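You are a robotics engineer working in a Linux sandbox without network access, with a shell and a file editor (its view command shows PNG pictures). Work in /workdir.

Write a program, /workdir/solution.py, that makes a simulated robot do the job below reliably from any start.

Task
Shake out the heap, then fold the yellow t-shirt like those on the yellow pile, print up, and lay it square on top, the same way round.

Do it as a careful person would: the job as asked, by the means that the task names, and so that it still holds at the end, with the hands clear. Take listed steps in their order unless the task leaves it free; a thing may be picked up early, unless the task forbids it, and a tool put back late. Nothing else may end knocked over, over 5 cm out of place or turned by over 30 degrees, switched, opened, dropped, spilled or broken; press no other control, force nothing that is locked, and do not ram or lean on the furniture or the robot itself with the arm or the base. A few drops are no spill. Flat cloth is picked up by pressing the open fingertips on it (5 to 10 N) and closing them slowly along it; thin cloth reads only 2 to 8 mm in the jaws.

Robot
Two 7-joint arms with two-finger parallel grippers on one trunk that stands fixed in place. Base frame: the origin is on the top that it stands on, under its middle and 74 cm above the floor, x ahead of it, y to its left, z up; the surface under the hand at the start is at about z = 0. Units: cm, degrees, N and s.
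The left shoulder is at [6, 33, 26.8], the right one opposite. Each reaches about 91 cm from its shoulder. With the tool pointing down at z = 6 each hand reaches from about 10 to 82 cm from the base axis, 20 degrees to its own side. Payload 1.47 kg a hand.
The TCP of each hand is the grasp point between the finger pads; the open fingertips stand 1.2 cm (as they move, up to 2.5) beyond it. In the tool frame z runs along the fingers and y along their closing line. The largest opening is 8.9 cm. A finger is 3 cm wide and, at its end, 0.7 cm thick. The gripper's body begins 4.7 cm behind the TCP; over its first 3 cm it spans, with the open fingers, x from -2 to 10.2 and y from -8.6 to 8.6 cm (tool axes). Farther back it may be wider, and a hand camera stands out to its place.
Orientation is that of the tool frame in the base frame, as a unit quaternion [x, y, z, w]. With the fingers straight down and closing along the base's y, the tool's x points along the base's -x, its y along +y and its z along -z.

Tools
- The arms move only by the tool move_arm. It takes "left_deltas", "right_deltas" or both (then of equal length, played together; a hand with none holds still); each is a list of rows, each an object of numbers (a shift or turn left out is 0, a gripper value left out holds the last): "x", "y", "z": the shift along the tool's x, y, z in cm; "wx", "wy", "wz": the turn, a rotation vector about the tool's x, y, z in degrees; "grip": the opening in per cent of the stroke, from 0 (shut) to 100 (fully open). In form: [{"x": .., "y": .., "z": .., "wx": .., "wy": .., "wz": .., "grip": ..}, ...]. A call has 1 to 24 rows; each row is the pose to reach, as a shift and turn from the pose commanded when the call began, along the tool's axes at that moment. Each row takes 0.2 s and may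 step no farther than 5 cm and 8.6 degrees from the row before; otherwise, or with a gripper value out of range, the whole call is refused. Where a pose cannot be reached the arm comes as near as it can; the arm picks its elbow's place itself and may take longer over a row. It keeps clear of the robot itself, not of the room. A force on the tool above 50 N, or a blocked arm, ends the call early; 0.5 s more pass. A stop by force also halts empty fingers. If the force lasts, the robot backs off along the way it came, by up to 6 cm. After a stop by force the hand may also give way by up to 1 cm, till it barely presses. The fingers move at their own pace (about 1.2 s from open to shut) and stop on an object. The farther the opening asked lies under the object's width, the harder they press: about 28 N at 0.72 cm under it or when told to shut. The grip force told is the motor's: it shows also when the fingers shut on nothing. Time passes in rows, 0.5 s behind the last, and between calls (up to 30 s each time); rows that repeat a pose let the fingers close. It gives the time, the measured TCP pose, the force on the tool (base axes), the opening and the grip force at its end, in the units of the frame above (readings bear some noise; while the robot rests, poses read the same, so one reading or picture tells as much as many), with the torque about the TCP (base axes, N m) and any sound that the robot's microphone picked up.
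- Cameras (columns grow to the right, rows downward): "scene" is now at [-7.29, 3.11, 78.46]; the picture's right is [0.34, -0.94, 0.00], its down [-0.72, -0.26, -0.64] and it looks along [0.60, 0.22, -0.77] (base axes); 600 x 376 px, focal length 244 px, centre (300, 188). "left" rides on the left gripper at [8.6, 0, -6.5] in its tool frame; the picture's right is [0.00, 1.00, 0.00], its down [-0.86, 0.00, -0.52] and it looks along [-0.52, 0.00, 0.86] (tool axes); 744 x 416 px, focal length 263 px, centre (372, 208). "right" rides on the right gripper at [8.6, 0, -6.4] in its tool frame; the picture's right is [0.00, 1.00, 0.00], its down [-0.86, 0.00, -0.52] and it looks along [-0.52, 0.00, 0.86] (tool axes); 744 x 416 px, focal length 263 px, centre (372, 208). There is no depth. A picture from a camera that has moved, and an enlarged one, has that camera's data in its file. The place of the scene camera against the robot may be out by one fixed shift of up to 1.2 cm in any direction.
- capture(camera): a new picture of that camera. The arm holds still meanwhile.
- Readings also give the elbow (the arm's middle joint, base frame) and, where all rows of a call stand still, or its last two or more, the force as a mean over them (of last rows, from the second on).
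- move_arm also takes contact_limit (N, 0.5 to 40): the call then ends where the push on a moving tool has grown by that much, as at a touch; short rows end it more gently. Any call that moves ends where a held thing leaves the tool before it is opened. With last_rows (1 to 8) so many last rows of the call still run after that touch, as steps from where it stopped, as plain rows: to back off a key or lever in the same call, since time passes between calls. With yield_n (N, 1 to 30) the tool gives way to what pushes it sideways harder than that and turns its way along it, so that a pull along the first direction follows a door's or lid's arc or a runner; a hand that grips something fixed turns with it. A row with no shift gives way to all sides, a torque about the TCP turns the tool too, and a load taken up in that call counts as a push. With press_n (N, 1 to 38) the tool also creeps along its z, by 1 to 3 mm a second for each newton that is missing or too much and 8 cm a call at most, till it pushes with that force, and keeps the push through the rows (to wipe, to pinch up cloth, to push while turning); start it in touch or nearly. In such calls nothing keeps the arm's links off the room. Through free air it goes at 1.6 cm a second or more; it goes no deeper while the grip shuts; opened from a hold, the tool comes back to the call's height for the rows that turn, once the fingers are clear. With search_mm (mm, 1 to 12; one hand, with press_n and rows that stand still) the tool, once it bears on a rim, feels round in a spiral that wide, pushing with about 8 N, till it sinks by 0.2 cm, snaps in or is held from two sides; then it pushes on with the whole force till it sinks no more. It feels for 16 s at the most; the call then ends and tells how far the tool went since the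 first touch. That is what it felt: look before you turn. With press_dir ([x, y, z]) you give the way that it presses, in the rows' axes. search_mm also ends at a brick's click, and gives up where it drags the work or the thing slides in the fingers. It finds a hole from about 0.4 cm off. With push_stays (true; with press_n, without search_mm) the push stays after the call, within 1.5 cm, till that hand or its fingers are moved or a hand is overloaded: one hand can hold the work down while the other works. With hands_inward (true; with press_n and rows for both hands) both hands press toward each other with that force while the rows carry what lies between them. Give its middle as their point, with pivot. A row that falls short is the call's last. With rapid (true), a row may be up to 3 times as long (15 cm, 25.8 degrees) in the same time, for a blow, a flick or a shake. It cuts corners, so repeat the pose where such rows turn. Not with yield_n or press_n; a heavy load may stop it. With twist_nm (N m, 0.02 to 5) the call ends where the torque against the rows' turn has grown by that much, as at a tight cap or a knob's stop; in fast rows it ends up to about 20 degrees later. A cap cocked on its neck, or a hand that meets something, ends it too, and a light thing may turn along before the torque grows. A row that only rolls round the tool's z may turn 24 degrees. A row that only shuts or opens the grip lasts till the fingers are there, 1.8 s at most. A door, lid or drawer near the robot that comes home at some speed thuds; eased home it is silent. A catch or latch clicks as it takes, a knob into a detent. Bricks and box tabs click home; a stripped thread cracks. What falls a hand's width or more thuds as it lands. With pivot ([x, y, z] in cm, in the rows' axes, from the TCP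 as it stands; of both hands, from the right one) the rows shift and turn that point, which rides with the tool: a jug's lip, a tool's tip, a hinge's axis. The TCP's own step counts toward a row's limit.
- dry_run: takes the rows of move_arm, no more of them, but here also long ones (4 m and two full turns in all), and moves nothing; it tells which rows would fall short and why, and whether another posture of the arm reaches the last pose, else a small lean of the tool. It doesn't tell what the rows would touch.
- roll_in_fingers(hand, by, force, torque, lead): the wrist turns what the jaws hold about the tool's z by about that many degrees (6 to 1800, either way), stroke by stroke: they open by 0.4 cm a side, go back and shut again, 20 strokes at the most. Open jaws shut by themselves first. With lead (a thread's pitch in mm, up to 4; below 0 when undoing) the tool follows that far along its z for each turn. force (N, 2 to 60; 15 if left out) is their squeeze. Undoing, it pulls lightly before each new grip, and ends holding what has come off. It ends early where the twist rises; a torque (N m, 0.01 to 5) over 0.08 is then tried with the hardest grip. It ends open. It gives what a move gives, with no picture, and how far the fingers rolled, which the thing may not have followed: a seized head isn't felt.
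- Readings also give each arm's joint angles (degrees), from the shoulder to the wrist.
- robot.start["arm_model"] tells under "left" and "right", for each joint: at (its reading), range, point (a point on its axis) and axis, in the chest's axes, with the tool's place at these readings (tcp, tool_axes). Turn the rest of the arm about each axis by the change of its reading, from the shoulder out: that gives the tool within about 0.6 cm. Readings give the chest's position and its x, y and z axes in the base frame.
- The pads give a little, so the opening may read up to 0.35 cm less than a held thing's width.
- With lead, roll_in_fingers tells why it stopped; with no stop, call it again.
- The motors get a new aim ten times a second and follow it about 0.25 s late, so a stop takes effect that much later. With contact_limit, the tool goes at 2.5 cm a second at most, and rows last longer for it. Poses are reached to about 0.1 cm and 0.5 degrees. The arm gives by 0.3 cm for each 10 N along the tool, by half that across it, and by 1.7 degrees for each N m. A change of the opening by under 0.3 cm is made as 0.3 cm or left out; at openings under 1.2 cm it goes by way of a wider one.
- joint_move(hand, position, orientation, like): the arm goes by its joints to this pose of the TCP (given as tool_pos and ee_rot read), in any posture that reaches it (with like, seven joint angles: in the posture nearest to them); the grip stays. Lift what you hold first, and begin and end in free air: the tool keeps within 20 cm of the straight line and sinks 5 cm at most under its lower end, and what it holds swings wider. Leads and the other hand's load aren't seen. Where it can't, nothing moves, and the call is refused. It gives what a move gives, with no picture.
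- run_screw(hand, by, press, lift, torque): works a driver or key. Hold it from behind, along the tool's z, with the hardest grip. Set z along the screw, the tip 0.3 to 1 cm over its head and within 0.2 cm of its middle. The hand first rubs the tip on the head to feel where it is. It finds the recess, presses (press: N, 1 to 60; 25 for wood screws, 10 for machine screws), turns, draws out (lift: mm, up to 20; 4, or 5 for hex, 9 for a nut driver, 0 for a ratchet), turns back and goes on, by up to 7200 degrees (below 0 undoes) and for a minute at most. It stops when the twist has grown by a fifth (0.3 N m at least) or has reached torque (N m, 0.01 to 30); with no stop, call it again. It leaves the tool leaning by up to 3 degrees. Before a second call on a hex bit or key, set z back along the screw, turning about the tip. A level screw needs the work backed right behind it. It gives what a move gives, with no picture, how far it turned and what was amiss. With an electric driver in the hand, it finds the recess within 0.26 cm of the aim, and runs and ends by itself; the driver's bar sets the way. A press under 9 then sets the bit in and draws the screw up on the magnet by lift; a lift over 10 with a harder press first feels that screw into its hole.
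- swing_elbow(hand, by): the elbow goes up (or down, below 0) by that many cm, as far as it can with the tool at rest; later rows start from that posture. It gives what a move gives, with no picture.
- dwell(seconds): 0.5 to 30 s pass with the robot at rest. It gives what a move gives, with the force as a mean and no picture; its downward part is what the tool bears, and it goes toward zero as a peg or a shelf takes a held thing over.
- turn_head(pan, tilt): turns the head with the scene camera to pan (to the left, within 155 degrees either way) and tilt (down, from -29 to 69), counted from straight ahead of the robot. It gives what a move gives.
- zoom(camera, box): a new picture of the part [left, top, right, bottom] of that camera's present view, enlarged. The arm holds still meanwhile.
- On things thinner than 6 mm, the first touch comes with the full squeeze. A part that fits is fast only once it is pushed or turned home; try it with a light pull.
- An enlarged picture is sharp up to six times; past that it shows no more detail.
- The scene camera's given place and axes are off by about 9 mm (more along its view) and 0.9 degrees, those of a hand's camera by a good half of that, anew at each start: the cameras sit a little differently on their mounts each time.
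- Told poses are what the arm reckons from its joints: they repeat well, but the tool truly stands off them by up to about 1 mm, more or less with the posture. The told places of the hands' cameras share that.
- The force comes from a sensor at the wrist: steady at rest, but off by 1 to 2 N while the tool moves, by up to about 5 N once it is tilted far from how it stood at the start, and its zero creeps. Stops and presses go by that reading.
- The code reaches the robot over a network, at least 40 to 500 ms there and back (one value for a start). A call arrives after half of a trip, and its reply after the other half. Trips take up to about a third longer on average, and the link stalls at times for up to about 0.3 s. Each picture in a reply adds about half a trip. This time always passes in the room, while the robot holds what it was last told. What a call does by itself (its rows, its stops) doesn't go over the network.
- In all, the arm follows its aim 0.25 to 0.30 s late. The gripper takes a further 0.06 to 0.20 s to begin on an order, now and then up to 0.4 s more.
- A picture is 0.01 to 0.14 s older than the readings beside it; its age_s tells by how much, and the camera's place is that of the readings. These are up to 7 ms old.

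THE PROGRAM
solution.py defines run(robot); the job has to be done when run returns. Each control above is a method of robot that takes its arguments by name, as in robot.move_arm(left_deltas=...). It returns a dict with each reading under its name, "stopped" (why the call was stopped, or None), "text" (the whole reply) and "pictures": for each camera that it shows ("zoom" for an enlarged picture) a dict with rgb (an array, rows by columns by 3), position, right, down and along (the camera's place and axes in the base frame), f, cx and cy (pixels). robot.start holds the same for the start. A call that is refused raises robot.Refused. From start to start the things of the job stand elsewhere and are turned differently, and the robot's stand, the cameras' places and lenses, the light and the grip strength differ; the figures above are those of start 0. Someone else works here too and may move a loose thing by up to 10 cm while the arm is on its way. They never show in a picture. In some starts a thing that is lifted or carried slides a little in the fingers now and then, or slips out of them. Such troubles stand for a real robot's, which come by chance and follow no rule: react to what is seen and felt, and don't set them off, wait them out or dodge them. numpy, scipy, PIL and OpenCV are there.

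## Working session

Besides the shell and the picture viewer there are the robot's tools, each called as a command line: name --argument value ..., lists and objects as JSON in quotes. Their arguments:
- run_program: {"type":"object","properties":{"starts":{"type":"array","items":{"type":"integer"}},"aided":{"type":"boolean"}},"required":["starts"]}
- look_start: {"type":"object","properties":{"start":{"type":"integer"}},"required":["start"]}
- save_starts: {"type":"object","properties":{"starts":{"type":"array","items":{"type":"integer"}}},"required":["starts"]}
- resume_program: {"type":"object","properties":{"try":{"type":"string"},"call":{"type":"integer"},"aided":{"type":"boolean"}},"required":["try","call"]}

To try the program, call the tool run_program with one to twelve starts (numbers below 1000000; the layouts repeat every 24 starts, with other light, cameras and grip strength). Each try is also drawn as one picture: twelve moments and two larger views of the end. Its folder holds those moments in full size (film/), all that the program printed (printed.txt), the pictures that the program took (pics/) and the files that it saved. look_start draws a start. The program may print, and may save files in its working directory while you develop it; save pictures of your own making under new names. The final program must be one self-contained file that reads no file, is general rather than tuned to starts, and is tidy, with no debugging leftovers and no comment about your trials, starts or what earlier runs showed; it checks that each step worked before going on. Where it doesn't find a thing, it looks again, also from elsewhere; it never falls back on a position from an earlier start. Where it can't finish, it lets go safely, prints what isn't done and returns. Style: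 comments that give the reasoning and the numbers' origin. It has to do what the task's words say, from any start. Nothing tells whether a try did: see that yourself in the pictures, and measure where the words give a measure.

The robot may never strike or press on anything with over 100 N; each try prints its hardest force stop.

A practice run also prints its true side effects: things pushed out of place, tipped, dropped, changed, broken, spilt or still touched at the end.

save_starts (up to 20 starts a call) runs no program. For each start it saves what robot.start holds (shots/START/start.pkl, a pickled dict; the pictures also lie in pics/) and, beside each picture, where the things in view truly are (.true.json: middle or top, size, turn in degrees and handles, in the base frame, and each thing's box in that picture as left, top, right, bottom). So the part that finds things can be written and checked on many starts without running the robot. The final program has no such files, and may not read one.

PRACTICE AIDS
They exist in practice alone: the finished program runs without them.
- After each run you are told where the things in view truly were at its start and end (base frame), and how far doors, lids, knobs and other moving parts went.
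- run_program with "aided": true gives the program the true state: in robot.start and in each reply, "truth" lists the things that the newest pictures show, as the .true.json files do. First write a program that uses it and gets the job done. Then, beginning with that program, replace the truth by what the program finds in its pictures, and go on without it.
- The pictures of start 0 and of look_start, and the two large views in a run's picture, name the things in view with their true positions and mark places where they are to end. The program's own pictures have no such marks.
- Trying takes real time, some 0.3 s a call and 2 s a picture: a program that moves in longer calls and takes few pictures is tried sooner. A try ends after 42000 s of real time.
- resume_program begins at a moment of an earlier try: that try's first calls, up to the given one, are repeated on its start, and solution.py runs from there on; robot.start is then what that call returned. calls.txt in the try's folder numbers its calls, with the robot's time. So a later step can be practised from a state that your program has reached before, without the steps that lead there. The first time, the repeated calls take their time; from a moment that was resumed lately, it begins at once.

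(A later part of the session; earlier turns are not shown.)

```bash
cd /workdir; sed -n 400,790p src/d_job.py
```

```text
            if count == 2 or (count >= heaped and norm(tip - held[:2]) > 41):
                break
            plan = self.trail_plan(patch, tip, OTHER[hand])
            need(plan.room)
            arms.let_go([hand])
            arms.park([hand])
        paths = self.spread_plan([self.rim_grip(patch, tip), (held[:2], held[3] - 90)], hand)
        self.take(patch, {OTHER[hand]: paths[OTHER[hand]]})
        self.spread(paths, 2)
        self.done = ["shaken"]

    def fetch(self, patch):
        """Brings a shirt from the pile or from a corner of the table to its middle."""
        arms = self.arms
        if patch is None:
            point, floor = self.pile.origin, PILE_TOP + 1.0
        else:
            points = patch.points[::7]
            point = points[np.argmax(np.minimum(np.minimum(-patch.outside(points), self.off_pile(points) - 2), 4)
                                     + np.minimum(self.room.free(points), 12) / 3)]
            floor = 1.0
        hand = self.nearer_hand(point)
        ways = ways_to_work(self.room, hand, at_height([point, point], vec(floor + TIP, 36)), 0, 90)
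        best = np.argmax(merit(ways.rooms) - ways.costs / 4)
        need(ways.rooms[best])
        grip, top = ways.paths[best]
        arms.travel({hand: raised(grip, HOVER - TIP)})
        arms.pinch({hand: grip}, 65)
        arms.check_hold([hand])
        self.done = []
        arms.follow({hand: top})
        self.set_down(hand)

    def set_down(self, hand):
        arms = self.arms
        spot = pose(hand, vec(34, 6 * SIDE[hand]), 36)
        arms.travel({hand: spot}, [(0, 10, 4)])
        arms.follow({hand: raised(spot, -27)}, 7)
        arms.let_go([hand])
        arms.park()

    @staticmethod
    def carry_works(grips, frame, sign, span, depth, slack):
        """Both hands' ways from their grips up to the shaking and down into a frame;
        sign tells on which side of the frame the first grip ends."""
        (a, _), (b, _) = grips
        turn = wrap(heading(sign * frame.axes[0]) - heading(a - b))
        profile = lay_profile(depth)
        middle = ((a + b) / 2 + frame.world((0, profile[0, 0]))) / 2
        works = []
        for k, (point, closing) in zip((1, -1), grips):
            halfway = middle + k * along(heading(a - b) + turn / 2) * norm(a - b) / 2
            points = np.r_[at_height([point, point, halfway], vec(TIP, 14, 0.7 * profile[0, 1])),
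                           frame.world(np.insert(profile, 0, k * sign * span / 2, 1))]
            works.append((points, closing + turn * np.r_[0, 0, 0.5, np.ones(len(profile))], slack))
        return works, turn

    def best_carry(self, candidates, holder=None):
        """candidates: (worth of the place, works, turn). Plans the likeliest few in full.
        holder is the hand that has the second grip already."""
        plans = []
        for place, works, turn in sorted(candidates, key=lambda c: abs(c[2]) / 60 - c[0])[:30]:
            if len(plans) >= 7 and max(plan.room for plan in plans) > 0:
                break
            if holder:
                holding = self.arms.pose(holder), self.arms.joints(holder)
                plan = best_together({OTHER[holder]: ways_to_work(self.room, OTHER[holder], *works[0]),
                                      holder: ways_to_work(self.room, holder, *works[1], holding=holding)})
            else:
                plan = plan_pair(self.room, works)
            plans.append(plan._replace(worth=place + plan.worth - abs(turn) / 90))
        plan = max(plans, key=lambda plan: (plan.room > TOO_TIGHT, plan.worth), default=Plan(0, -9, None))
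        need(plan.room)
        return plan.paths

    def spread_plan(self, grips, holder=None, span=None, liking=0.0):
        span, depth = span or float(np.clip(norm(grips[0][0] - grips[1][0]) + 5, 30, 50)), 33.0
        lay = [np.insert(lay_profile(depth)[[1, -1]], 0, k * span / 2, 1) for k in (1, -1)]
        regrip = [[(k * 14, depth - 5, TIP), (k * span / 2, 0, TIP)] for k in (1, -1)]
        rim = subdivide(np.array([(0, -8), (8, -8), (span / 2 + 2, 0), (span / 2, 14), (14, depth), (0, depth)]), 2)
        angles = np.r_[-45:46:15, 150:211:15]
        candidates = []
        for (clear, frame), sign in product(self.layout.places(np.r_[rim, rim * (-1, 1)], [lay, regrip], angles), (1, -1)):
            works, turn = self.carry_works(grips, frame, sign, span, depth, 60)
            if abs(turn) < 150 and clear > -2:
                # Drawn toward the robot, the far end lies where it is best seen and reached.
                candidates.append((merit(clear) - abs(wrap(frame.angle)) / 180 + liking * sign, works, turn))
        return self.best_carry(candidates, holder)

    def spread(self, paths, shakes):
        """Lifts the shirt by both grips, draws it taut, shakes it and lays it down."""
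        arms = self.arms
        outward = {hand: unit(paths[hand][3, :2] - paths[OTHER[hand]][3, :2]) for hand in HANDS}
        planned = norm(paths[LEFT][3, :2] - paths[RIGHT][3, :2])
        span = min(norm(arms.pose(LEFT)[:2] - arms.pose(RIGHT)[:2]), planned)

        def at_span(index):
            return {hand: shifted(paths[hand][index], outward[hand] * (span - planned) / 2) for hand in HANDS}

        arms.follow({hand: np.r_[paths[hand][1:3], [top]] for hand, top in at_span(3).items()}, 9)
        # The cloth gives about 1 cm a newton, and a pinch holds at least 5 N.
        while True:
            arms.check_hold(HANDS)
            pull = -np.mean([arms.reading(hand, "force")[:2] @ outward[hand] for hand in HANDS])
            if pull > 1.0 or span > planned + 6:
                break
            span += 2.5 if planned > 35 else 1.5
            arms.follow(at_span(3))
        span -= np.clip(pull - 0.8, 0, 2.5) * planned / 60
        if shakes:
            self.shake(at_span(3), shakes)
        laying = arms.sidestep(at_span(slice(4, None)))
        arms.follow({hand: path[0] for hand, path in laying.items()}, 7)
        arms.follow({hand: path[1:] for hand, path in laying.items()})
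        arms.check_hold(HANDS)
        arms.let_go(HANDS)
        arms.park()

    def by_hem(self, patch, body):
        """Lays the shirt from its hem corners into a place for folding. It is turned over if it
        lies open without showing its print; under a collar flap the print cannot be told."""
        inset, grips = NARROW * STROKE / 2 - 0.4, []
        for k in (1, -1):
            way = unit(vec(k, -1))
            corner = patch.rim_from(body, HEM_CORNER * (k, 1) - 6 * way, way)
            grips.append((body.world(corner - inset * way), heading(way @ body.axes)))
        face_down = patch.rim_from(body, vec(0, 20), vec(0, 1))[1] > 37 and len(patch.printed()) < FULL_PRINT / 3
        candidates = []
        for (worth, frame), sign in product(self.flat_places, (1, -1)):
            works, turn = self.carry_works(grips, Frame(frame.world((0, 1)), frame.angle), sign, HEM_SPAN, HEM_DEPTH, 30)
            if abs(turn) < 150:
                candidates.append((worth + 5 * sign * (-1 if face_down else 1), works, turn))
        paths = self.best_carry(candidates)
        self.take(patch, paths, NARROW)
        self.spread(paths, 0)

    def by_sleeves(self, patch, tips, span):
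        face_down = len(patch.printed()) < FULL_PRINT / 3
        paths = self.spread_plan([self.rim_grip(patch, tip) for tip in tips], span=span - 5, liking=2 if face_down else -2)
        self.take(patch, paths)
        self.spread(paths, 1)

    def by_diagonal(self, patch, corners):
        paths = self.spread_plan([self.rim_grip(patch, corner) for corner in corners])
        self.take(patch, paths)
        self.spread(paths, 2)

    def open_further(self, patch):
        """Lays the shirt down once more, from the best two corners that it shows; False if there are none."""
        done, body, shirt = self.done, find_hem(patch), Shirt(patch)
        known = shirt.misfit < 2.4
        tops = known and done[-2:] != ["sleeves"] * 2 and shirt.top_grips()
        # What the hem's corners have left crooked, though print up, lies at the hem itself.
        again = done[-1] == "hem" and tops and len(patch.printed()) > FULL_PRINT
        if body and not again and done[-3:] != ["hem"] * 3:
            self.begin("hem")
            self.by_hem(patch, body)
            return True
        if tops:
            self.begin("sleeves")
            self.by_sleeves(patch, *tops)
            return True
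        for k in (1, -1):
            corners = [shirt.free_corner(point) for point in (HEM_CORNER * (k, 1), SLEEVE_TIP * (-k, 1))]
            if known and all(corner is not None for corner in corners) and done[-1] != "diagonal":
                self.begin("diagonal")
                self.by_diagonal(patch, corners)
                return True
        return False

    # ---- folding

    def plan_fold(self, works):
        plan = plan_pair(self.room, works)
        need(plan.room)
        return plan.paths

    def tuck(self, paths):
        """Lifts the pinched crease, lays it down over its flap and lets go."""
        self.arms.follow({hand: path[1:3] for hand, path in paths.items()}, 4.0)
        self.arms.follow({hand: path[3:] for hand, path in paths.items()}, 3.0)
        self.arms.check_hold(HANDS)
        self.arms.let_go(HANDS, NARROW)

    def fold_side(self, shirt):
        k, patch = shirt.open_sides[0], shirt.patch
        hem, shoulder = (patch.rim_from(shirt, vec(k * crease_x(y), y), vec(0, way))[1] for y, way in ((8, -1), (34, 1)))
        self.begin("side")
        paths = self.plan_fold(side_tuck(shirt, k, hem, shoulder))
        shifts = self.take(patch, paths, crease=True)
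        self.tuck({hand: shifted(path, shifts[hand]) for hand, path in paths.items()})
        self.arms.park()

    def fold_across(self, shirt):
        """Folds the hem half under, and gives the packet's middle. Flaps that are not caught in the
        pinch would swing open as the strip hangs, so a thin pinch is smoothed out and made anew."""
        arms, patch, y = self.arms, shirt.patch, shirt.neck - PACKET_LENGTH
        sides = [patch.rim_from(shirt, vec(0, y), vec(k, 0))[0] for k in (-1, 1)]
        self.begin("across")
        paths = self.plan_fold(half_tuck(shirt, sides, y))
        shift = np.mean(list(self.hover(patch, {hand: path[0] for hand, path in paths.items()}, 26.0).values()), 0)
        grips = {hand: shifted(raised(path[0], 0.3), shift) for hand, path in paths.items()}
        for opening, force in DEEP_PINCHES:
            arms.pinch(grips, opening, force=force)
            if all(arms.holds(hand, ALL_LAYERS) for hand in HANDS) or (opening, force) == DEEP_PINCHES[-1]:
                break
            arms.splay({"press_n": 4}, HANDS, 0, opening)
        arms.check_hold(HANDS)
        # The way up and down depends on how much cloth the jaws have gathered.
        for track, *_ in half_tuck(shirt, sides, y, opening):
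            paths[min(HANDS, key=lambda hand: norm(paths[hand][0, :2] - track[0, :2]))][:, :3] = track
        self.tuck({hand: shifted(path, shift) for hand, path in paths.items()})
        # The cloth that was in the jaws rolls out behind them.
        return shirt.world((0, y - 1 - opening * STROKE / 2 + PACKET_LENGTH / 2)) + shift

    # ---- stacking

    def pile_fold(self):
        return Frame(self.pile.world((0, -PACKET_LENGTH / 2)), self.pile.angle)

    def carry(self, packet):
        """Takes the packet by the middle of its fold, as only one hand reaches the pile, and lays it there."""
        arms, hand, goal = self.arms, self.pile_hand, self.pile_fold()
        first = self.done.count("carry") == 1
        opening, bite = BITES[0 if first else 1]
        plan = carry_plan(lifting_ways(self.room, hand, packet.fold, bite), laying_ways(self.room, hand, goal, bite))
        need(plan.room)
        up, down = plan.paths
        # The inner finger keeps its place on the packet while the outer one sweeps the fold in.
        closing = tool_axes(up[0])[:, 1]
        draw = closing * np.sign(closing[:2] @ packet.axes[1]) * (1, 1, -1) * opening * STROKE / 2
        start = up[0] - np.r_[draw, 0, 0, 0]
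        shift = self.hover(packet.patch, {hand: start}, 12.0)[hand]
        arms.pinch({hand: shifted(start, shift)}, opening, {hand: draw})
        if not arms.holds(hand, ALL_LAYERS if first else ONE_PLY):
            raise Trouble("the pinch has not taken all of the packet's layers")
        arms.follow({hand: shifted(up[1:], shift)}, 3.5)
        arms.check_hold([hand])
        arms.travel({hand: down[0]}, LOAD)
        arms.check_hold([hand])
        self.begin("pile")
        arms.follow({hand: down[:2]}, 3.5)
        arms.follow({hand: down[2:-1]}, 2.5)
        # The lower finger stays clear of the pile as the jaws open, and is drawn out level.
        rise = 0.3 + 1.6 * abs(arms.axes(hand)[2, 1])
        back, z = np.transpose([(0.2, 0.3 * rise), (0.5, 0.7 * rise), (1, rise), (1.3, rise), (2.3, rise + 0.5),
                                (3.5, rise + 0.7), (4.7, rise + 1.2), (5, 5.5), (5, 9.5)])
        arms.play({hand: arms.pose(hand) + np.c_[np.outer(-back, goal.axes[1]), z, np.zeros((len(z), 3))]}, {hand: 36})

    def smooth(self, y):
        """Hanging from one point leaves the packet drawn together; two fingertips stroke it apart."""
        arms, hand = self.arms, self.pile_hand
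        ways = ways_to_work(self.room, hand, self.pile.world([(0, y, PILE_TOP + TIP + 1)] * 2), self.pile.angle + 90, 15)
        best = np.argmax(merit(ways.rooms) - ways.costs)
        if ways.rooms[best] > TOO_TIGHT:
            arms.travel({hand: raised(ways.paths[best, 0], 8)})
            arms.splay(arms.touch({hand: ways.paths[best, 0]}, 50, 4), [hand], 50, 90)
            arms.let_go([hand], 90)

    def stack(self, middle):
        """Lays the packet that is there on the pile, unless it is better folded anew."""
        self.begin("carry")
        self.arms.park([OTHER[self.pile_hand]])
        packet = self.measure_packet(self.pile_hand, middle, 1.5)
        if self.early() and packet.flaw():
            self.done = []
            raise Trouble(f"the packet is not neat: {packet.flaw()}")
        self.carry(packet)
        for y in (7, -6):  # at the collar, and where it was held
            self.smooth(y)

    def flaw_on_pile(self):
        """What is amiss with the shirt on the pile, or None. It is seen from the same two sides as
        the bare pile was, and measured against that. Its extent is what both views show covered,
        and the shift of its print between them tells how high that lies."""
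        z, grid = PILE_TOP + 2, lattice(np.arange(-16, 16, Shape.CELL), np.arange(-18, 18, Shape.CELL))
        covered, prints, cameras, ripples = True, [], [], []
        for turn in (-90, 90):
            patch = self.look_down(self.pile_hand, self.pile.origin, z, PACKET_VIEW, turn)
            if patch is None:
                raise Trouble("the pile is not in view")
            camera, green = patch.picture["position"], patch.printed()
            if len(green) < FULL_PRINT:
                return "its print does not show"
            bare = min(self.pile_views, key=lambda view: norm(view.patch.picture["position"] - camera))
            front = Frame(np.median(green, 0), bare.angle)
            covered = covered & (patch.outside(bare.world(grid)) < 0)
            prints.append(bare.local(front.origin))
            cameras.append(bare.local(camera))
            ripples.append(patch.ripple(front))
        base, points, (aside, ahead) = cameras[1] - cameras[0], grid[covered], np.mean(prints, 0)
        height = z + PACKET_VIEW * (prints[0] - prints[1]) @ base / max(base @ base, 100)
        overhangs = np.array([-points.min(0), points.max(0)]) - PILE_SIZE / 2
        if height < PILE_TOP + 1.5:
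            return MISSED
        # The views make it look about 0.5 cm larger on each side, and the pile shows where it is short.
        if overhangs.max() > 2 or overhangs.min() < -1.6:
            return "its edges are off those of the pile"
        # The print's middle is 15 cm from the collar's edge.
        if abs(aside) > OFF_MIDDLE or not -2.2 < ahead + 15 - PILE_SIZE[1] / 2 < 4:
            return "its collar is out of place"
        if len(points) * Shape.CELL ** 2 < SQUARE * np.ptp(points, axis=0).prod():
            return "it is not square"
        return "it is wrinkled" if np.mean(ripples) > PACKET_RIPPLE else None

    # ---- the whole

    def recover(self):
        """Sets down whatever is held, and clears the view."""
        arms = self.arms
        low = [hand for hand in HANDS if arms.pose(hand)[2] < 16]
        high = [hand for hand in HANDS if arms.holds(hand) and hand not in low]
        if low + high[1:]:
            arms.let_go(low + high[1:])
        arms.park([hand for hand in HANDS if hand not in high[:1]])
        if high:
            self.done = []
            self.set_down(high[0])

    def foldable(self, shirt):
        """An open shirt that is not smooth is laid down again, unless that has not helped twice."""
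        done = self.done
        if not (done and shirt.straight and done.count("side") < 4 and done.count("across") < 3):
            return False
        if not shirt.smooth and "side" not in done and done.count("hem") < 3 and self.early():
            return False
        return all(plan_pair(self.room, works).room > TOO_TIGHT for works in all_tucks(shirt, shirt.open_sides))

    def step(self):
        """Looks at the shirt and does the next thing to it."""
        patch, done = self.look(), self.done
        if patch is None and "askew" not in done:
            raise Trouble("the shirt is not in view")
        if patch is None or self.off_pile(patch.points).min() < -5:
            self.fetch(patch)
        elif "across" in done and done.count("carry") < 3 and patch.area < 550:  # a packet covers 400 cm2
            self.stack(patch.centre)
        elif self.foldable(shirt := FaceUp(patch)):
            self.shakes = 0
            if shirt.open_sides:
                self.fold_side(shirt)
            else:
                self.measure_pile()
                self.stack(self.fold_across(shirt))
        elif not 0 < len(done) < 8 or not self.open_further(patch):
            self.shake_out(patch)

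    def work(self):
        """Goes on till the shirt lies neatly on the pile. Gives what is left undone, or None."""
        troubles = 0  # in a row
        while self.arms.last["clock"] < PATIENCE and troubles < 12:
            try:
                if troubles:
                    self.recover()
                if not self.flat_places:
                    self.survey()
                elif self.done[-1:] != ["pile"]:
                    self.step()
                else:
                    flaw = self.flaw_on_pile()
                    if flaw is None or not self.early():
                        return flaw and f"the shirt does not lie neatly on the pile: {flaw}"
                    self.done.append("missed" if flaw == MISSED else "askew")
                    raise Trouble(f"the shirt does not lie neatly on the pile: {flaw}")
                troubles = 0
            except (Trouble, ValueError, IndexError) as trouble:  # the last two from an outline that is no shape
                print("Trying again, as", trouble)
                troubles += 1
        return "the shirt is not folded and laid on the pile"

    def stand_clear(self):
        """Leaves the hands empty and away from the cloth."""
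        for _ in range(3):
            try:
                return self.recover()
            except Trouble as trouble:
                print("The hands are not clear yet, as", trouble)
        self.arms.call("move_arm", **{hand + "_deltas": [{"grip": 100.0}] for hand in HANDS})


def run(robot):
    job = Job(robot)
    undone = job.work()
    job.stand_clear()
    print(f"Not done: {undone}." if undone else "Done: the shirt is folded and lies on the pile.")
```

```bash
cd /workdir; cat src/y_log.py; cat src/z17.py; cat work/mock.py; cat work/all.sh work/build.sh; nproc; ls; ls runs 2>/dev/null | tail
```

```text
# ================================================================ trial harness (not part of the final program)
import pickle, time, traceback, json
HEAPS = [(51.2,29.5),(43.6,-3.6),(51.6,27.2),(43.6,5.2),(48.1,-4.7),(45.8,15.9),(46.5,0.1),(47.3,28.1),(47.4,11.3),(48.8,0.5),(46.3,-3.6),(52.1,34.9),
         (44.3,8.7),(37.4,29.2),(47.9,12.3),(43.1,-6.6),(38.4,22.8),(41.3,20.7),(47.0,16.0),(45.9,18.8),(39.7,24.8),(44.4,-4.0),(47.5,19.0),(37.8,2.5)]
class T:
    truth = {}; n = 0; k = 0; t0 = time.time(); tag = ''; job = None
def log(*a):
    with open('log.txt', 'a') as f: print(*[np.round(x, 1).tolist() if isinstance(x, (np.ndarray, float, np.floating)) else x for x in a], file=f)
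def note_truth(r):
    by = {}
    for t in r.get('truth') or []: by.setdefault(t['name'], []).append(t)
    T.truth.update(by); return by
def shirt_truth(): return T.truth.get('yellow t-shirt', [dict(top_z=-1)])[0]
_call = Arms.call
def call(self, control, **a):
    try: r = _call(self, control, **a)
    except Exception as e:
        log('REFUSED', control, repr(e)[:300]); raise
    T.n += 1; by = note_truth(r); L = self.last
    if control in ('capture', 'zoom'):
        name = a['camera'] if control == 'capture' else 'zoom'
        p = dict(r['pictures'][name]); T.k += 1
        p['jpg'] = cv2.imencode('.jpg', p.pop('rgb')[..., ::-1], [1, 96, cv2.IMWRITE_JPEG_SAMPLING_FACTOR, cv2.IMWRITE_JPEG_SAMPLING_FACTOR_444])[1].tobytes()
        p.update(truth=by, call=T.n, reading={k: v for k, v in L.items() if k not in ('pictures', 'text', 'truth', 'arm_model')})
        pickle.dump(p, open(f'p{T.k:03d}_{T.tag}_{name}.pkl', 'wb'))
        t = by.get('yellow t-shirt')
        log(f'[{T.n}] pic {T.k} {name}', *( ['TRUE', t[0].get('own_corners'), t[0].get('neck'), str(t[0].get('lies_open')), t[0].get('top_z')] if t else []))
    elif control != 'dry_run':
        out = [f"[{T.n} t={L['clock']} r={time.time()-T.t0:.0f}] {control[:4]}", {k: (np.round(v).astype(int).tolist() if k == 'like' else v) for k, v in a.items() if 'deltas' not in k and k not in ('position', 'orientation', 'hand')} or '']
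        for h in HANDS:
            if h + '_deltas' in a or a.get('hand') == h:
                p = self.pose(h); e = links(h, elbow_up(h, p))[0][3]
                out += [h[0].upper(), len(a.get(h + '_deltas', [])), p, 'w', str(L[h + '_gripper_width']), 'F', L[h + '_force'], 'el', int(norm(self.reading(h, 'elbow') - e)), 'c', float(self.room.clearance(h, p, self.joints(h))), 'j', np.round(self.reading(h, 'joint angles')).astype(int)]
        log(*out, 'STOPPED ' + str(r['stopped']) if r.get('stopped') else '')
    return r
Arms.call = call
def traced(cls, name, show=None):
    f = getattr(cls, name)
    def g(self, *a, **k):
        old, T.tag = T.tag, (name if name not in ('look', 'take', 'correction', 'look_down', 'measure_packet', 'trail', 'spread', 'hover') else T.tag + '-' + name[:4]); log('>>', name); t = time.process_time()
        try: r = f(self, *a, **k)
        except Trouble as e:
            log('<< TROUBLE', name, e); raise
        finally: T.tag = old
        if show: log('<<', name, *show(r), 'cpu', time.process_time() - t)
        return r
    setattr(cls, name, g)
def layout_of(robot):
    note_truth(robot.start)
    if 'yellow t-shirt' in T.truth: c = shirt_truth()['centre'][:2]
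    else: c = None
    return None if c is None else int(np.argmin(norm(np.array(HEAPS) - c)))
_need = need
def need(c):
    if c < 2: log('   need', float(c))
    T.needs.append(round(float(c), 1)); _need(c)
T.needs = []
_realign = realign
def realign(patch, picture, point, near):
    r = _realign(patch, picture, point, near); log('   realign', point, r[0], round(float(r[1]), 3)); return r
def peek(self, tag):
    old, T.tag = T.tag, tag
    try:
        h = RIGHT; p = self.arms.pose(h)
        self.picture(h)
        pic = self.scene(float(np.clip(np.round(heading(p[:2]) / 20) * 20, -150, 150)) if tag != 'lifted' else 0, 58)
        c = project(pic, p[:3] - (0, 0, 0 if tag == 'laid' else 10))
        box = np.clip(np.r_[c - (110, 70), c + (110, 70)], 0, (600, 376, 600, 376)).astype(int)
        if box[2] - box[0] > 30 and box[3] - box[1] > 30: self.arms.call('zoom', camera='scene', box=box.tolist())
    finally: T.tag = old
Job.peek = peek
for n in ('survey', 'look', 'take', 'shake_out', 'trail', 'spread', 'fold_side', 'fold_across', 'carry', 'smooth', 'flaw_on_pile', 'measure_pile', 'recover', 'look_down', 'by_hem', 'by_sleeves', 'by_diagonal', 'fetch', 'set_down'): traced(Job, n)
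traced(Job, 'best_carry', lambda r: [r[LEFT][[0, -1]], r[RIGHT][[0, -1]]])
traced(Job, 'measure_packet', lambda p: [p.origin, float(p.angle), p.width, p.length, str(round(p.fill, 3)), 'print', p.local(np.median(p.patch.printed(), 0)), 'widths', np.ptp(p.sides, axis=1), 'top', shirt_truth()['top_z']])
traced(Arms, 'joint_plan', lambda r: [float(r[0]), len(r[1])])
_foldable = Job.foldable
def foldable(self, s):
    r = _foldable(self, s)
    if s.misfit < 0.95 or r: log('   FACE', s.origin, float(s.angle), 'mis', str(round(s.misfit, 2)), 'open', s.open_sides, 'neck', s.neck, 'gap', s.gaps.max(), s.flaw, r, *[np.array([s.patch.rim_from(s, vec(0, y), vec(k, 0))[0] for y in (3, 12, 21, 30, 38)]) for k in (-1, 1)])
    return r
Job.foldable = foldable
def hours(): return (time.time() - T.t0) / 3600 if not hasattr(T.job.arms.robot, 'swings') else T.job.arms.last['clock'] / 170
T.out, T.second = [], False
_step, _recover = Job.step, Job.recover
def step(self):
    if hours() > (2.75 if T.second else 3.0 if 'side' in self.done else 2.6): raise RuntimeError('out of time')
    return _step(self)
def recover(self):
    T.fails = getattr(T, 'fails', 0) + 1
    if T.fails > 6: raise RuntimeError('too many troubles')
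    _recover(self)
Job.step, Job.recover = step, recover
def peek(self, tag):
    if tag == 'hang' and self.done[-1] != 'across': return
    old, T.tag = T.tag, tag
    try:
        p = self.arms.pose(RIGHT); self.picture(RIGHT)
        if tag == 'hang': self.picture(LEFT); p = (p + self.arms.pose(LEFT)) / 2
        pan = float(np.clip(np.round(heading(p[:2]) / 20) * 20, -150, 150))
        pic = self.scene(*((pan, 58) if abs(pan) > 30 else (0, 58)))
        c = project(pic, p[:3] - (0, 0, 11))
        box = np.clip(np.r_[c - (100, 63), c + (100, 63)], 0, (600, 376, 600, 376)).astype(int)
        if box[2] - box[0] > 30 and box[3] - box[1] > 30: self.arms.call('zoom', camera='scene', box=box.tolist())
    finally: T.tag = old
Job.peek = peek
def result(job, tag):
    t = shirt_truth(); T.out.append(f"{tag}{round(t['top_z'] - 4.1, 1)}")
    if 'corners' in t:
        p = max(T.truth['folded yellow t-shirt'], key=lambda t: t['centre'][2]); f = Frame(p['centre'][:2], p['yaw'] + 90)
        log('RESULT', tag, 'corners', f.local(np.array(t['corners'])), 'own', f.local(np.array(t['own_corners'])), 'neck', f.local(np.array(t['neck'])), 'top', t['top_z'], 'pile err', f.local(job.pile.origin), float(wrap(job.pile.angle - f.angle)))
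def glance(job, tag):
    T.tag = tag; job.look_down(RIGHT, job.pile.origin, PILE_TOP, 38, -90); result(job, tag)
def stack(self, middle):
    self.done.append('stack'); self.arms.park([OTHER[self.pile_hand]]); T.tag = 'packet'
    packet = self.measure_packet(self.pile_hand, middle, 1.5); T.out.append(f"w{packet.width:.1f}x{packet.length:.1f}/{shirt_truth()['top_z']}")
    self.carry(packet); glance(self, 'laid')
    self.smooth(); self.flaw_on_pile(); result(self, 'smoothed')
    if hours() < 3.1:
        self.smooth(-6.0); glance(self, 'again')
    self.arms.park()
    if hours() < 2.6:
        T.second = True; return False
    return True
Job.stack = stack
A, B = (6.9, 7.8), (7.35, 7.35)
P0, P1, P2, P3 = ((45, 14), (65, 7), (85, 10), (100, 10)), ((65, 7), (85, 10), (100, 14)), ((80, 7), (100, 10), (70, 16)), ((65, 12), (100, 7), (80, 16))
PLANS = {  # crease, pinches, inset, lay lean, overhang
    2: (A, P1, 2, 55, 2), 7: (A, P2, 2, 0, 7), 11: (B, P0, 2, 30, 2), 13: (A, P3, 3, 55, 7), 16: (B, P1, 3, 30, 7), 18: (A, P2, 3, 0, 2),
    6: (A, P1, 2, 0, 7), 9: (B, P2, 2, 55, 2), 10: (A, P0, 3, 55, 7), 14: (A, P3, 2, 30, 2), 21: (B, P3, 2, 30, 7), 23: (A, P1, 3, 0, 2)}
def run(robot):
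    global CREASE, DEEP_PINCHES, HALF_INSET, HALF_LEAN, LAY_LEAN, OVERHANG
    s = layout_of(robot); CREASE, DEEP_PINCHES, HALF_INSET, LAY_LEAN, OVERHANG = PLANS.get(s, PLANS[2]); HALF_LEAN = 10 if HALF_INSET == 2 else 15
    log('layout', s, PLANS.get(s)); T.job = job = Job(robot)
    _survey = job.survey
    def survey():
        _survey(); log('room', job.room.angle, job.room.low, job.room.high); log('pile truth', T.truth.get('folded yellow t-shirt'))
        log('places', [(round(float(w), 1), int(f.angle), f.world((0, 21)).round().tolist()) for w, f in job.flat_places])
    job.survey = survey
    try:
        job.work(); log('DONE', job.done)
    except Exception as e:
        log(traceback.format_exc()); print('failed:', repr(e)[:100])
        try: T.tag = 'fail'; job.scene(0, 58)
        except Exception: pass
    print(*job.done, *T.out); log('NEEDS', sorted(T.needs)[:6])
"""Kinematic stand-in with a scripted cloth, to find crashes and planning dead ends."""
import sys, os, pickle, time, shutil, numpy as np, cv2
from scipy.spatial.transform import Rotation as Rot
PILES={0:(35,-41,0),1:(-30,-38,-60),2:(28,-48,10),3:(-27,-42,-20),4:(-20,-38,-45),5:(30,-55,0),6:(-32,-41,-55),7:(22,-55,10),8:(-21,-40,-20),9:(-25,-37,-45),10:(-22,-38,-40),11:(32,-48,0),
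12:(-25,-35,-40),13:(16,-56,0),14:(-24,-35,-45),15:(-28,-42,-70),16:(12,-58,0),17:(12,-54,-15),18:(25,-64,0),19:(30,-55,0),20:(22,-56,0),21:(-26,-45,-35),22:(31,-50,-20),23:(-34,-41,-35)}
PILES.update({0:(34.1,-38.3,1),1:(-31.4,-39.1,-59),12:(-23.5,-36.6,-37),13:(19,-55.4,-10),15:(-27.7,-41.2,-76),17:(14.4,-61.2,-14),18:(26.1,-59.9,3),22:(32.2,-58.7,-24),3:(-26.8,-44.1,-26),4:(-18.6,-39.1,-44),5:(32.6,-60.4,16),8:(-19.8,-39.2,-30)})
PILES.update({6:(-30.3,-41.2,-58),9:(-24,-37.3,-49),10:(-20.7,-38.9,-47),14:(-24.3,-34.5,-46),21:(-26.8,-44.2,-46),23:(-31.8,-40,-30),16:(11.4,-56.7,-5),2:(30,-48,10),7:(22,-55,0),11:(32,-48,5),19:(30,-60,10),20:(24,-58,0)})
PINK={0:(58,-46),2:(58,-43),5:(58,-56),7:(54,-52),11:(58,-44),13:(45,-50),16:(45,-50),17:(47,-54),18:(60,-58),19:(60,-55),20:(55,-52),22:(58,-50)}
def al(a): return np.array([np.cos(np.radians(a)),np.sin(np.radians(a))])
def W(o,a,P): P=np.array(P,float); return o+P[...,:1]*al(a-90)+P[...,1:]*al(a)
def hd(v): return np.degrees(np.arctan2(v[1],v[0]))
HALF=[(15,0),(15,22),(16.5,23.5),(22,31),(14,39),(5,42)]
TEE=HALF+[(-x,y) for x,y in HALF[::-1]]
def circ(c,r): return np.array([c+r*al(a) for a in range(0,360,20)])
class Refused(Exception): pass
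class Mock:
    Refused=Refused
    def __init__(s,start,seed=0):
        s.rng=np.random.default_rng(seed+start); s.start=dict(pickle.load(open(f'/workdir/shots/{start}/start.pkl','rb'))); d=s.start
        s.p={h:np.array(d[h+'_tool_pos'],float) for h in('left','right')}; s.R={h:Rot.from_quat(d[h+'_ee_rot']).as_matrix() for h in s.p}
        s.q={h:np.array(d[h+'_joint angles'])*M.JOINT_SENSE[h] for h in s.p}; s.room=M.find_room(list(d['pictures'].values())); s.worst=(99,''); s.thick=0.4; s.fz={h:0 for h in s.p}; s.swings=0
        s.w={h:8.9 for h in s.p}; s.held={h:False for h in s.p}; s.clock=0; s.pan,s.tilt=d['head pan, tilt']; s.f=d['pictures']['scene']['f']; s.vel={h:np.array([1.,0]) for h in s.p}
        c=np.array(M.HEAPS[start]); a=s.rng.uniform(0,360); s.pile=PILES[start]; s.pink=np.array(PINK.get(start,(-2,-62)),float)
        s.set(c,a,[(11,0),(6,6),(4,11),(-5,8),(-10,6),(-9,-5),(0,-11),(7,-7)],None); s.stage=0; s.maxstep=0; s.tr=[]
        d['truth']=s.truth()
    def set(s,o,a,poly,green,corners=None,neck=(0,0),z=0.5):
        s.o,s.a,s.z=o,a,z; s.poly=W(o,a,poly); s.green=None if green is None else W(o,a,green)
        s.corners=W(o,a,corners if corners is not None else [(1,1),(2,2),(3,3),(4,1)]); s.neck=W(o,a,neck)
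    def truth(s):
        return [dict(name='yellow t-shirt',centre=[*s.o,1],own_corners=[[*c,0.1] for c in s.corners.round(1).tolist()],neck=[*s.neck.round(1).tolist(),0.1],lies_open=0,top_z=round(s.rng.uniform(3,5),1),corners=[[*c,0.1] for c in s.corners.round(1).tolist()]),dict(name='folded yellow t-shirt',centre=[*s.pile[:2],3.1],yaw=s.pile[2]-90)]
    def reply(s,**k):
        r=dict(stopped=None,text='',clock=round(s.clock,1),pictures={},truth=s.truth())
        both=all(s.held.values()); v=s.p['left']-s.p['right']; pull=max(np.linalg.norm(v)-getattr(s,'taut',99),0)*0.8 if both else 0
        for h in s.p:
            r.update({h+'_tool_pos':s.p[h].round(2).tolist(),h+'_ee_rot':Rot.from_matrix(s.R[h]).as_quat().round(3).tolist(),h+'_force':(v/np.linalg.norm(v)*pull*(-1 if h=='left' else 1)).round(1).tolist()[:2]+[s.fz[h]],
                      h+'_gripper_width':s.thick if s.held[h] else round(s.w[h],2),h+'_elbow':M.links(h,s.q[h])[0][3].tolist(),h+'_joint angles':(s.q[h]*M.JOINT_SENSE[h]).round(1).tolist()})
        r.update(k); return r
    def move_arm(s,left_deltas=None,right_deltas=None,rapid=False,press_n=None,press_dir=None):
        assert press_n is None or type(press_n) in (int,float)
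        was=dict(s.held); n=0; rel={}
        for h,rows in (('left',left_deltas),('right',right_deltas)):
            if not rows: continue
            if not 1<=len(rows)<=24 or (n and n!=len(rows)): raise Refused('rows')
            n=len(rows); p0,R0=s.p[h].copy(),s.R[h].copy()
            for r in rows:
                assert all(type(v) is float for v in r.values()),r
                p=p0+R0@[r.get(c,0) for c in 'xyz']; R=R0@Rot.from_rotvec([r.get('w'+c,0) for c in 'xyz'],degrees=True).as_matrix()
                m=3 if rapid else 1; turn=np.degrees(Rot.from_matrix(s.R[h].T@R).magnitude())
                if np.linalg.norm(p-s.p[h])>5*m-0.1 or turn>8.6*m-0.1: raise Refused(f'step {np.linalg.norm(p-s.p[h])} {turn}')
                if np.linalg.norm((p-s.p[h])[:2])>1: s.vel[h]=(p-s.p[h])[:2]
                P0,P1=M.pose_of(h,s.p[h],s.R[h],s.q[h][6]),M.pose_of(h,p,R,s.q[h][6]); P1[3]=P0[3]+M.wrap(P1[3]-P0[3]); s.q[h]=M.joints_along(h,P0+np.array([[.33],[.67],[1]])*(P1-P0),s.q[h])[-1]
                s.worst=min(s.worst,(round(float(s.room.clearance(h,P1,s.q[h])),1),f'{h} {M.T.tag} {M.T.n+1}')); s.fz[h]=7 if press_n else 0
                s.p[h],s.R[h]=p,R
                assert p[2]+2.5*R[2,2]>-0.9,('too low',p)
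                if 'grip' in r:
                    if not 0<=r['grip']<=100: raise Refused('grip')
                    s.w[h]=r['grip']*0.089
                    if r['grip']>10 and s.held[h]: s.held[h]=False; rel[h]=p
            if press_n: s.p[h][2]=min(s.p[h][2]-0.1,2.7+s.z*(s.z>3)) if abs(s.R[h][2,1])<0.05 else s.p[h][2]-0.1; s.held[h]=s.w[h]<0.1; s.taut=np.linalg.norm(s.p['left']-s.p['right']); s.taut+=s.rng.uniform(0,5 if s.taut>33 else 1); s.lifted=False; s.thick=0.8 if s.stage>=6 and s.rng.random()<0.75 else 0.4
            if s.held[h] and s.p[h][2]>40: s.lifted=True
        s.clock+=0.2*n+0.6+(1.2 if press_n else 0)
        one=[h for h in s.p if s.held[h]]
        if len(one)==1 and s.stage<2 and s.lifted and s.p[one[0]][2]<14:
            s.lifted=False; h=one[0]; s.set(s.p[h][:2].copy(),hd(-s.vel[h]),[(0,0),(8,20),(7,34),(s.rng.uniform(-5,5),s.rng.uniform(38,46)),(-8,30)],None)
        if len(rel)==2:
            tag=M.T.tag; o=(rel['left']+rel['right'])[:2]/2; a=hd(-s.vel['left']-s.vel['right'])+s.rng.normal(0,2); k=s.rng.choice([-1,1])
            TEE=np.r_[M.HALF_PATTERN,M.HALF_PATTERN[::-1]*(-1,1)]
            if tag.startswith(('shake_out','by_diag')):
                A,B=M.HEM_CORNER*(k,1),M.SLEEVE_TIP*(-k,1); f=M.Frame((A+B)/2,hd(B-A)+90); L=f.local(M.PATTERN.points); L[:,1]=abs(L[:,1]); L[:,0]*=s.rng.choice([-1,1])
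                im=np.zeros((400,400),np.uint8); im[tuple(np.round(L*4+200).astype(int).T)]=1; im=cv2.morphologyEx(im,cv2.MORPH_CLOSE,np.ones((3,3),np.uint8))
                c=max(cv2.findContours(im,0,1)[0],key=len)[::3,0,::-1]; s.up=s.rng.random()<0.5
                s.set(o,a,(c-200)/4,L[np.argmin(np.linalg.norm(M.PATTERN.points-M.PRINT_MIDDLE,axis=1))] if s.up else None); s.stage=3
            elif tag.startswith('by_sleeves'): s.set(o+31.5*al(a)+s.rng.normal(0,0.7,2),a+180,np.minimum(TEE,(99,33)),None); s.up=s.rng.random()<0.6
            elif tag.startswith('by_hem'): s.set(o-1.5*al(a)+s.rng.normal(0,0.7,2),a,TEE,(0,29) if s.up else None); s.stage=4; s.up=True
            elif tag.startswith('fold') and not press_n:
                s.stage+=1
                if s.stage==5: s.set(s.o,s.a,np.minimum(TEE,(7.5,99)),(0,29))
                if s.stage==6: s.set(s.o,s.a,np.clip(TEE,(-7.5,-99),(7.5,99)),(0,29))
                if s.stage==7: s.set(s.o,s.a,[(9.3,21),(9.3,43),(-9.3,43),(-9.3,21)],(0,28.5),z=1.5)
        if len(rel)==1 and s.stage>=6 and M.T.tag.startswith('carry'):
            p=list(rel.values())[0][:2]
            if np.linalg.norm(p-s.pile[:2])<18: s.home=(s.o,s.a); s.set(np.array(s.pile[:2],float),s.pile[2],[(9.5,10.5),(-9.5,10.5),(-9.5,-10.5),(9.5,-10.5)],(0,-3.5),z=6)
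            elif s.z>3: s.set(*s.home,[(9.3,21),(9.3,43),(-9.3,43),(-9.3,21)],(0,28.5),z=1.5)
        if len(rel)==1 and M.T.tag.startswith('set_down'): s.set(list(rel.values())[0][:2],0,[(11,0),(6,6),(4,11),(-5,8),(-10,6),(-9,-5),(0,-11),(7,-7)],None); s.stage=0
        return s.reply()
    def turn_head(s,pan,tilt):
        if abs(pan)>155 or not -29<=tilt<=69: raise Refused('head')
        s.pan,s.tilt=pan,tilt; s.clock+=1.3; return s.reply()
    def dry_run(s,**k): return {}
    def dwell(s,seconds): s.clock+=seconds; return s.reply()
    def swing_elbow(s,hand,by):
        P=M.pose_of(hand,s.p[hand],s.R[hand],s.q[hand][6]); q=s.q[hand]
        for _ in range(150):
            c=M.approach(hand,q+2*np.r_[np.eye(7)[[0,2]],-np.eye(7)[[0,2]]],np.tile(P,(4,1)),3); c=c[((c>M.JOINT_RANGE[0]+3)&(c<M.JOINT_RANGE[1]-3)).all(1)]
            if not len(c): break
            z=M.links(hand,c)[0][:,3,2]
            if z.max()<M.links(hand,q)[0][3,2]+1e-3: break
            q=c[z.argmax()]
        s.q[hand]=q; s.clock+=1.5; s.swings+=1; return s.reply()
    def joint_move(s,hand,position,orientation,like):
        q=np.array(like)*M.JOINT_SENSE[hand]; Q=s.q[hand]+np.linspace(0,1,9)[:,None]*(q-s.q[hand]); pl,fr=M.links(hand,Q); tcp=pl[:,6]+M.HAND_LENGTH*fr[:,6,:,2]
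        s.worst=min(s.worst,(round(float((s.room.gaps(M.balls_of(hand,Q))-M.RADII).min()),1),f'{hand} jm {M.T.n+1}')); s.maxstep=max(s.maxstep,round(float(np.linalg.norm(tcp-np.linspace(tcp[0],tcp[-1],9),axis=1).max()),1))
        assert np.linalg.norm(tcp[-1]-position)<1.5,(tcp[-1],position); s.clock+=0.8+abs(q-s.q[hand]).max()/60; s.q[hand]=q; s.p[hand]=np.array(position); s.R[hand]=Rot.from_quat(orientation).as_matrix(); s.swings+=1; return s.reply()
    def cam(s,c):
        if c=='scene':
            a=np.r_[al(s.pan)*np.cos(np.radians(s.tilt)),-np.sin(np.radians(s.tilt))]; r=np.r_[al(s.pan-90),0]
            return dict(position=np.r_[-7.7*al(s.pan),78],right=r,down=np.cross(a,r),along=a,f=s.f,cx=300,cy=188),(600,376)
        R=s.R[c]; return dict(position=s.p[c]+R@[8.6,0,-6.5],right=R@[0,1,0],down=R@[-.857,0,-.515],along=R@[-.515,0,.857],f=263,cx=372,cy=208),(744,416)
    def draw(s,p,size):
        im=np.full((size[1],size[0],3),(125,125,118),np.uint8); u,v=np.meshgrid(np.arange(size[0])+.5,np.arange(size[1])+.5); uv=np.dstack([u,v]); im[s.room.inside(M.unproject(p,uv,0))<0]=(140,125,105); o=np.array(s.pile[:2],float); a=s.pile[2]
        for P,z,col in [(circ(s.pink,8),1,(150,70,90)),(W(o,a,[(9.5,10.5),(-9.5,10.5),(-9.5,-10.5),(9.5,-10.5)]),4.1,(170,125,30)),(circ(W(o,a,(0,-3.5)),2.5),4.1,(50,85,55)),(s.poly,s.z,(170,125,30))]+([] if s.green is None else [(circ(s.green,2.5),s.z,(50,85,55))]):
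            D=M.resample(P,0.5); D=np.c_[D,np.full(len(D),z)]; ok=(D-p['position'])@p['along']>3
            if ok.sum()>3: cv2.fillPoly(im,[np.round((M.project(p,D[ok]).clip(-5000,5000)-.5)*16).astype(np.int32)],col,shift=4)
        return dict(p,rgb=im)
    def capture(s,camera): s.clock+=0.15; return s.reply(pictures={camera:s.draw(*s.cam(camera))})
    def zoom(s,camera,box):
        p,size=s.cam(camera); assert all(type(b) is int for b in box); k=min(size[0]/(box[2]-box[0]),size[1]/(box[3]-box[1])); c=np.array([box[0]+box[2],box[1]+box[3]])/2
        p.update(f=p['f']*k,cx=(p['cx']-c[0])*k+size[0]/2,cy=(p['cy']-c[1])*k+size[1]/2); return s.reply(pictures={'zoom':s.draw(p,size)})
if __name__=='__main__':
    import importlib.util
    for start in map(int,sys.argv[1:]):
        d=f'/tmp/mock/{start}'; shutil.rmtree(d,ignore_errors=True); os.makedirs(d); os.chdir(d)
        spec=importlib.util.spec_from_file_location('sol','/workdir/solution.py'); M=importlib.util.module_from_spec(spec); spec.loader.exec_module(M)
        t=time.time(); m=Mock(start); print('---',start); M.run(m)
        print('   clock',round(m.clock),'cpu',round(time.time()-t),'swings',m.swings,'dev',m.maxstep,'worst',m.worst)
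#!/bin/bash
cd /workdir; export OMP_NUM_THREADS=1
python3 work/mock.py $(seq 0 11) > /tmp/m1.txt 2>&1 &  python3 work/mock.py $(seq 12 23) > /tmp/m2.txt 2>&1; wait
cat /tmp/m1.txt /tmp/m2.txt | grep -v "at call" | cut -c1-160 | tr '\n' '|' | sed 's/---/\n/g'
#!/bin/bash
# usage: build.sh [extra files...]
cd /workdir; cat src/a_geo.py src/b_see.py src/b_see2.py src/c_arm.py src/d_job.py "$@" > solution.py; python3 -m py_compile solution.py
2
__pycache__
old
pics
runs
shots
solution.py
src
start0
work
017_start55
017_start57
017_start58
017_start59
017_start61
017_start62
017_start64
017_start66
017_start69
017_start71
```

```bash
cd /workdir; cat work/view.py; cat work/t60.py; cat work/t61.py; cat work/t62.py
```

```text
import glob,pickle,re,sys,os
import numpy as np, cv2
sys.path.insert(0,'/workdir/work'); from sheet import *
exec(''.join(open('/workdir/src/'+f).read() for f in ('a_geo.py','b_see.py','b_see2.py','c_arm.py')))
def load(f):
    p=pickle.load(open(f,'rb'))
    if 'jpg' in p: p['rgb']=np.ascontiguousarray(cv2.imdecode(np.frombuffer(p['jpg'],np.uint8),1)[...,::-1])
    p['file']=f; return p
def bgr(p,gain=None):
    im=np.ascontiguousarray(p['rgb'][...,::-1]); g=gain or min(2.0,135/np.median(im)); return cv2.convertScaleAbs(im,alpha=g)
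def start_of(d): return int(re.search(r'start(\d+)',d).group(1))
def runs(r): return sorted(glob.glob(f'/workdir/runs/{r:03d}_*'),key=start_of)
def room_of(d):
    m=re.search(r'room (\S+) (\[.*?\]) (\[.*?\])',open(d+'/log.txt').read()); return Room(float(m.group(1)),eval(m.group(2)),eval(m.group(3)))
def dot(im,p,P,col=(0,0,255),r=3,z=0.3):
    P=np.array(P,float); P=P if len(P)==3 else np.r_[P,z]
    cv2.circle(im,tuple(project(p,P).astype(int)),r,col,-1)
def truth_dots(im,p):
    t=p['truth'].get('yellow t-shirt')
    if t:
        for i,c in enumerate(t[0]['own_corners']): dot(im,p,c,(0,0,255) if i<2 else (255,0,0))
        dot(im,p,t[0]['neck'],(0,255,0))
def presses(d):
    """(call, hand, pose, width, force, pose before, force before)"""
    L=[l for l in open(d+'/log.txt') if re.match(r'\[\d+ t=',l)]; out=[]
    pat=r'([LR]) \d+ (\[[^\]]*\]) w (\S+) F (\[[^\]]*\])'
    for a,b in zip(L,L[1:]):
        if 'press_n' in b:
            pre={m[0]:m for m in re.findall(pat,a)}; dt=float(re.search(r't=(\S+)',b).group(1))-float(re.search(r't=(\S+)',a).group(1))
            for m in re.findall(pat,b):
                if m[0] in pre: out.append((int(b[1:b.index(' ')]),{'L':'left','R':'right'}[m[0]],np.array(eval(m[1])),float(m[2]),eval(m[3]),eval(pre[m[0]][1]),eval(pre[m[0]][3]),dt))
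    return out
def plan_view(pa,sh=None,half=34,s=6,extra=()):
    cx,cy=pa.centre; im,_=topview(pa.picture,cx-half,cx+half,cy-half,cy+half,s,pa.z); im=cv2.convertScaleAbs(im,alpha=min(2.0,135/np.median(pa.picture['rgb'])))
    px=lambda P: np.stack([(cy+half-P[...,1])*s,(cx+half-P[...,0])*s],-1).astype(np.int32)
    if sh is not None: cv2.polylines(im,[px(sh.placed(PATTERN.outline))],True,(255,0,0),1)
    t=pa.picture.get('truth',{}); t=t.get('yellow t-shirt') if isinstance(t,dict) else None
    if t:
        for i,c in enumerate(t[0]['own_corners']+[t[0]['neck']]): cv2.circle(im,tuple(px(np.array(c[:2]))),3,[(0,0,255),(0,0,255),(255,0,255),(255,0,255),(0,255,0)][i],-1)
    for P in extra: cv2.circle(im,tuple(px(np.array(P[:2]))),5,(255,255,255),2)
    return im
exec(open('/workdir/work/view.py').read())
def ripple(patch,frame):
    grid=lattice(np.arange(-13,13.1,0.25),np.arange(3,39,0.25)); x,y=abs(grid[...,0]),grid[...,1]
    red,green,_=log_colour(patch.picture,1.0)
    pts=at_height(frame.world(grid),patch.z)
    shade=sample(patch.picture,red,pts,0)
    c=frame.local(np.median(patch.printed(),0))
    plain=((norm(grid-c)>6.8)&((x>7.5)|(y<33))&((x<10.5)|(y<23))&(patch.outside(pts[...,:2])<-2)).astype(np.float32)
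    def mean(s): return cv2.GaussianBlur(shade*plain,(0,0),s)/np.maximum(cv2.GaussianBlur(plain,(0,0),s),1e-3)
    d=abs(mean(2)-mean(7))[plain>0]
    return np.percentile(d,[95,99])
R=[]
for f,r,prev,act,span in pickle.load(open('work/states.pkl','rb')):
    if prev!='by_hem': continue
    p=load(f); q=[q for q in patches(p,Room(*r),0.5) if not q.cut][0]; s=FaceUp(q); g=q.printed()
    if len(g)<20: continue
    name=re.search(r'0(\d\d)_start(\d+)/p0?(\d+)',f).groups(); name='%s:%s:%s'%name
    R.append((ripple(q,s).round(3).tolist()[::-1],name,round(s.neck,1),s.local(np.median(g,0)).round(1).tolist()))
for r in sorted(R): print(r)
exec(open('/workdir/work/view.py').read())
def ripple(patch,frame,grid,plain):
    shade=sample(patch.picture,log_colour(patch.picture,1.0)[0],at_height(frame.world(grid),patch.z),0)
    plain=plain.astype(np.float32)
    def mean(s): return cv2.GaussianBlur(shade*plain,(0,0),s)/np.maximum(cv2.GaussianBlur(plain,(0,0),s),1e-3)
    return np.percentile(abs(mean(2)-mean(7))[plain>0],95)
def near(p,room,z,c): return min(patches(p,room,z),key=lambda q:norm(q.centre-c)-q.area/30)
for d in runs(17):
    fs=sorted(glob.glob(d+'/p*flaw_on_pile*'))[:2]
    if not fs: continue
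    room=room_of(d); ps=[load(f) for f in fs]; pile=max(ps[0]['truth']['folded yellow t-shirt'],key=lambda t:t['centre'][2]); c=np.array(pile['centre'][:2])
    bs=[f for f in sorted(glob.glob(d+'/p*measure_pile*')) if f<fs[0]]
    bs=[load(f) for f in bs]
    bare=[Packet(near(min(bs,key=lambda b:norm(b['position']-p['position'])),room,4.1,c)) for p in ps]
    grid=lattice(np.arange(-16,16.1,0.25),np.arange(-18,18.1,0.25))
    qs=[near(p,room,6.0,c) for p in ps]
    hull=np.all([q.outside(b.world(grid))<0 for q,b in zip(qs,bare)],0); pts=grid[hull]
    prs=np.array([b.local(np.median(q.printed(),0)) for q,b in zip(qs,bare)])
    cams=np.array([b.local(p['position']) for p,b in zip(ps,bare)])
    t=ps[0]['truth']['yellow t-shirt'][0]; f=Frame(c,pile['yaw']+90); tc=f.local(np.array(t['corners']+[t['neck']]))
    rp=[ripple(q,b,grid,(norm(grid-pr)>6.6)&(q.outside(b.world(grid))<-1.5)&(abs(grid[...,0])<6)&(grid[...,1]>-8.5)&((grid[...,1]<pr[1]+7)|(abs(grid[...,0]-pr[0])>5.5))&(grid[...,1]<8)) for q,b,pr in zip(qs,bare,prs)]
    print(start_of(d),'hull',pts.min(0),pts.max(0),'fill %.2f'%(len(pts)/16/np.prod(np.ptp(pts,axis=0))),'true',tc.min(0).round(1),tc.max(0).round(1),'neck',tc[-1].round(1),'print',prs.mean(0).round(1),(prs[0]-prs[1]).round(1),[len(q.printed()) for q in qs],np.round(rp,3),'cam',cams.round().tolist(),'bare',[(round(b.width,1),round(b.length,1)) for b in bare].__repr__().replace('np.float64',''))
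exec(open('/workdir/work/view.py').read())
def ripple(patch,frame,grid,plain):
    shade=sample(patch.picture,log_colour(patch.picture,1.0)[0],at_height(frame.world(grid),patch.z),0)
    plain=plain.astype(np.float32)
    def mean(s): return cv2.GaussianBlur(shade*plain,(0,0),s)/np.maximum(cv2.GaussianBlur(plain,(0,0),s),1e-3)
    return np.percentile(abs(mean(2)-mean(7))[plain>0],95)
def near(p,room,z,c): return min(patches(p,room,z),key=lambda q:norm(q.centre-c)-q.area/30)
R=[];K=6
for d in runs(16)+runs(17):
  room=room_of(d)
  for f in sorted(glob.glob(d+'/p*.pkl')):
    if not re.search('end-look_right|after-meas-look_right|again-look_right|packet-meas',f): continue
    p=load(f); t=p['truth'].get('yellow t-shirt')
    if not t: continue
    t=t[0]; onp=t['centre'][2]>4.5 and 'after' not in f; z=6 if onp else 2
    q=near(p,room,z,np.array(t['centre'][:2]))
    if project(p,at_height(q.outline,z))[:,1].max()>p['cy']+0.1*p['f']: continue
    try: b=Packet(q)
    except Trouble: R.append((9,None,f,'no print',t['top_z']-4.1*onp,Frame(q.centre,0),p,z)); continue
    grid=lattice(np.arange(-16,16.1,0.25),np.arange(-18,18.1,0.25)); pr=b.local(np.median(q.printed(),0))
    rp=ripple(q,b,grid,(norm(grid-pr)>6.6)&(q.outside(b.world(grid))<-1.5)&(abs(grid[...,0])<6)&(grid[...,1]>-8.5)&((grid[...,1]<pr[1]+7)|(abs(grid[...,0]-pr[0])>5.5))&(grid[...,1]<8))
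    R.append((rp,b,f,f'{rp:.3f} f{b.fill:.2f} {b.width:.0f}x{b.length:.0f}',t['top_z']-4.1*onp,b,p,z))
ims=[];Ls=[]
for rp,_,f,txt,top,fr,p,z in sorted(R,key=lambda r:r[0]):
    g=at_height(fr.world(lattice(np.arange(15,-15,-1/K),np.arange(-14,14,1/K))[...,::-1]),z)
    im=np.dstack([sample(p,bgr(p)[...,k],g,0) for k in range(3)]); im=np.clip(im*215/max(np.percentile(im[...,2],97),1),0,255).astype(np.uint8)
    cv2.putText(im,txt,(1,11),0,0.42,(0,0,0),1); cv2.putText(im,re.search(r'(\d\d)_start(\d+)',f).group(0).replace('_start',':')+f' z{top:.1f}'+' P'*(z>3),(1,im.shape[0]-3),0,0.42,(0,0,200),1)
    ims.append(im); Ls.append('')
print(len(ims)); sheet(ims,'work/a.png',11,None,Ls)
```

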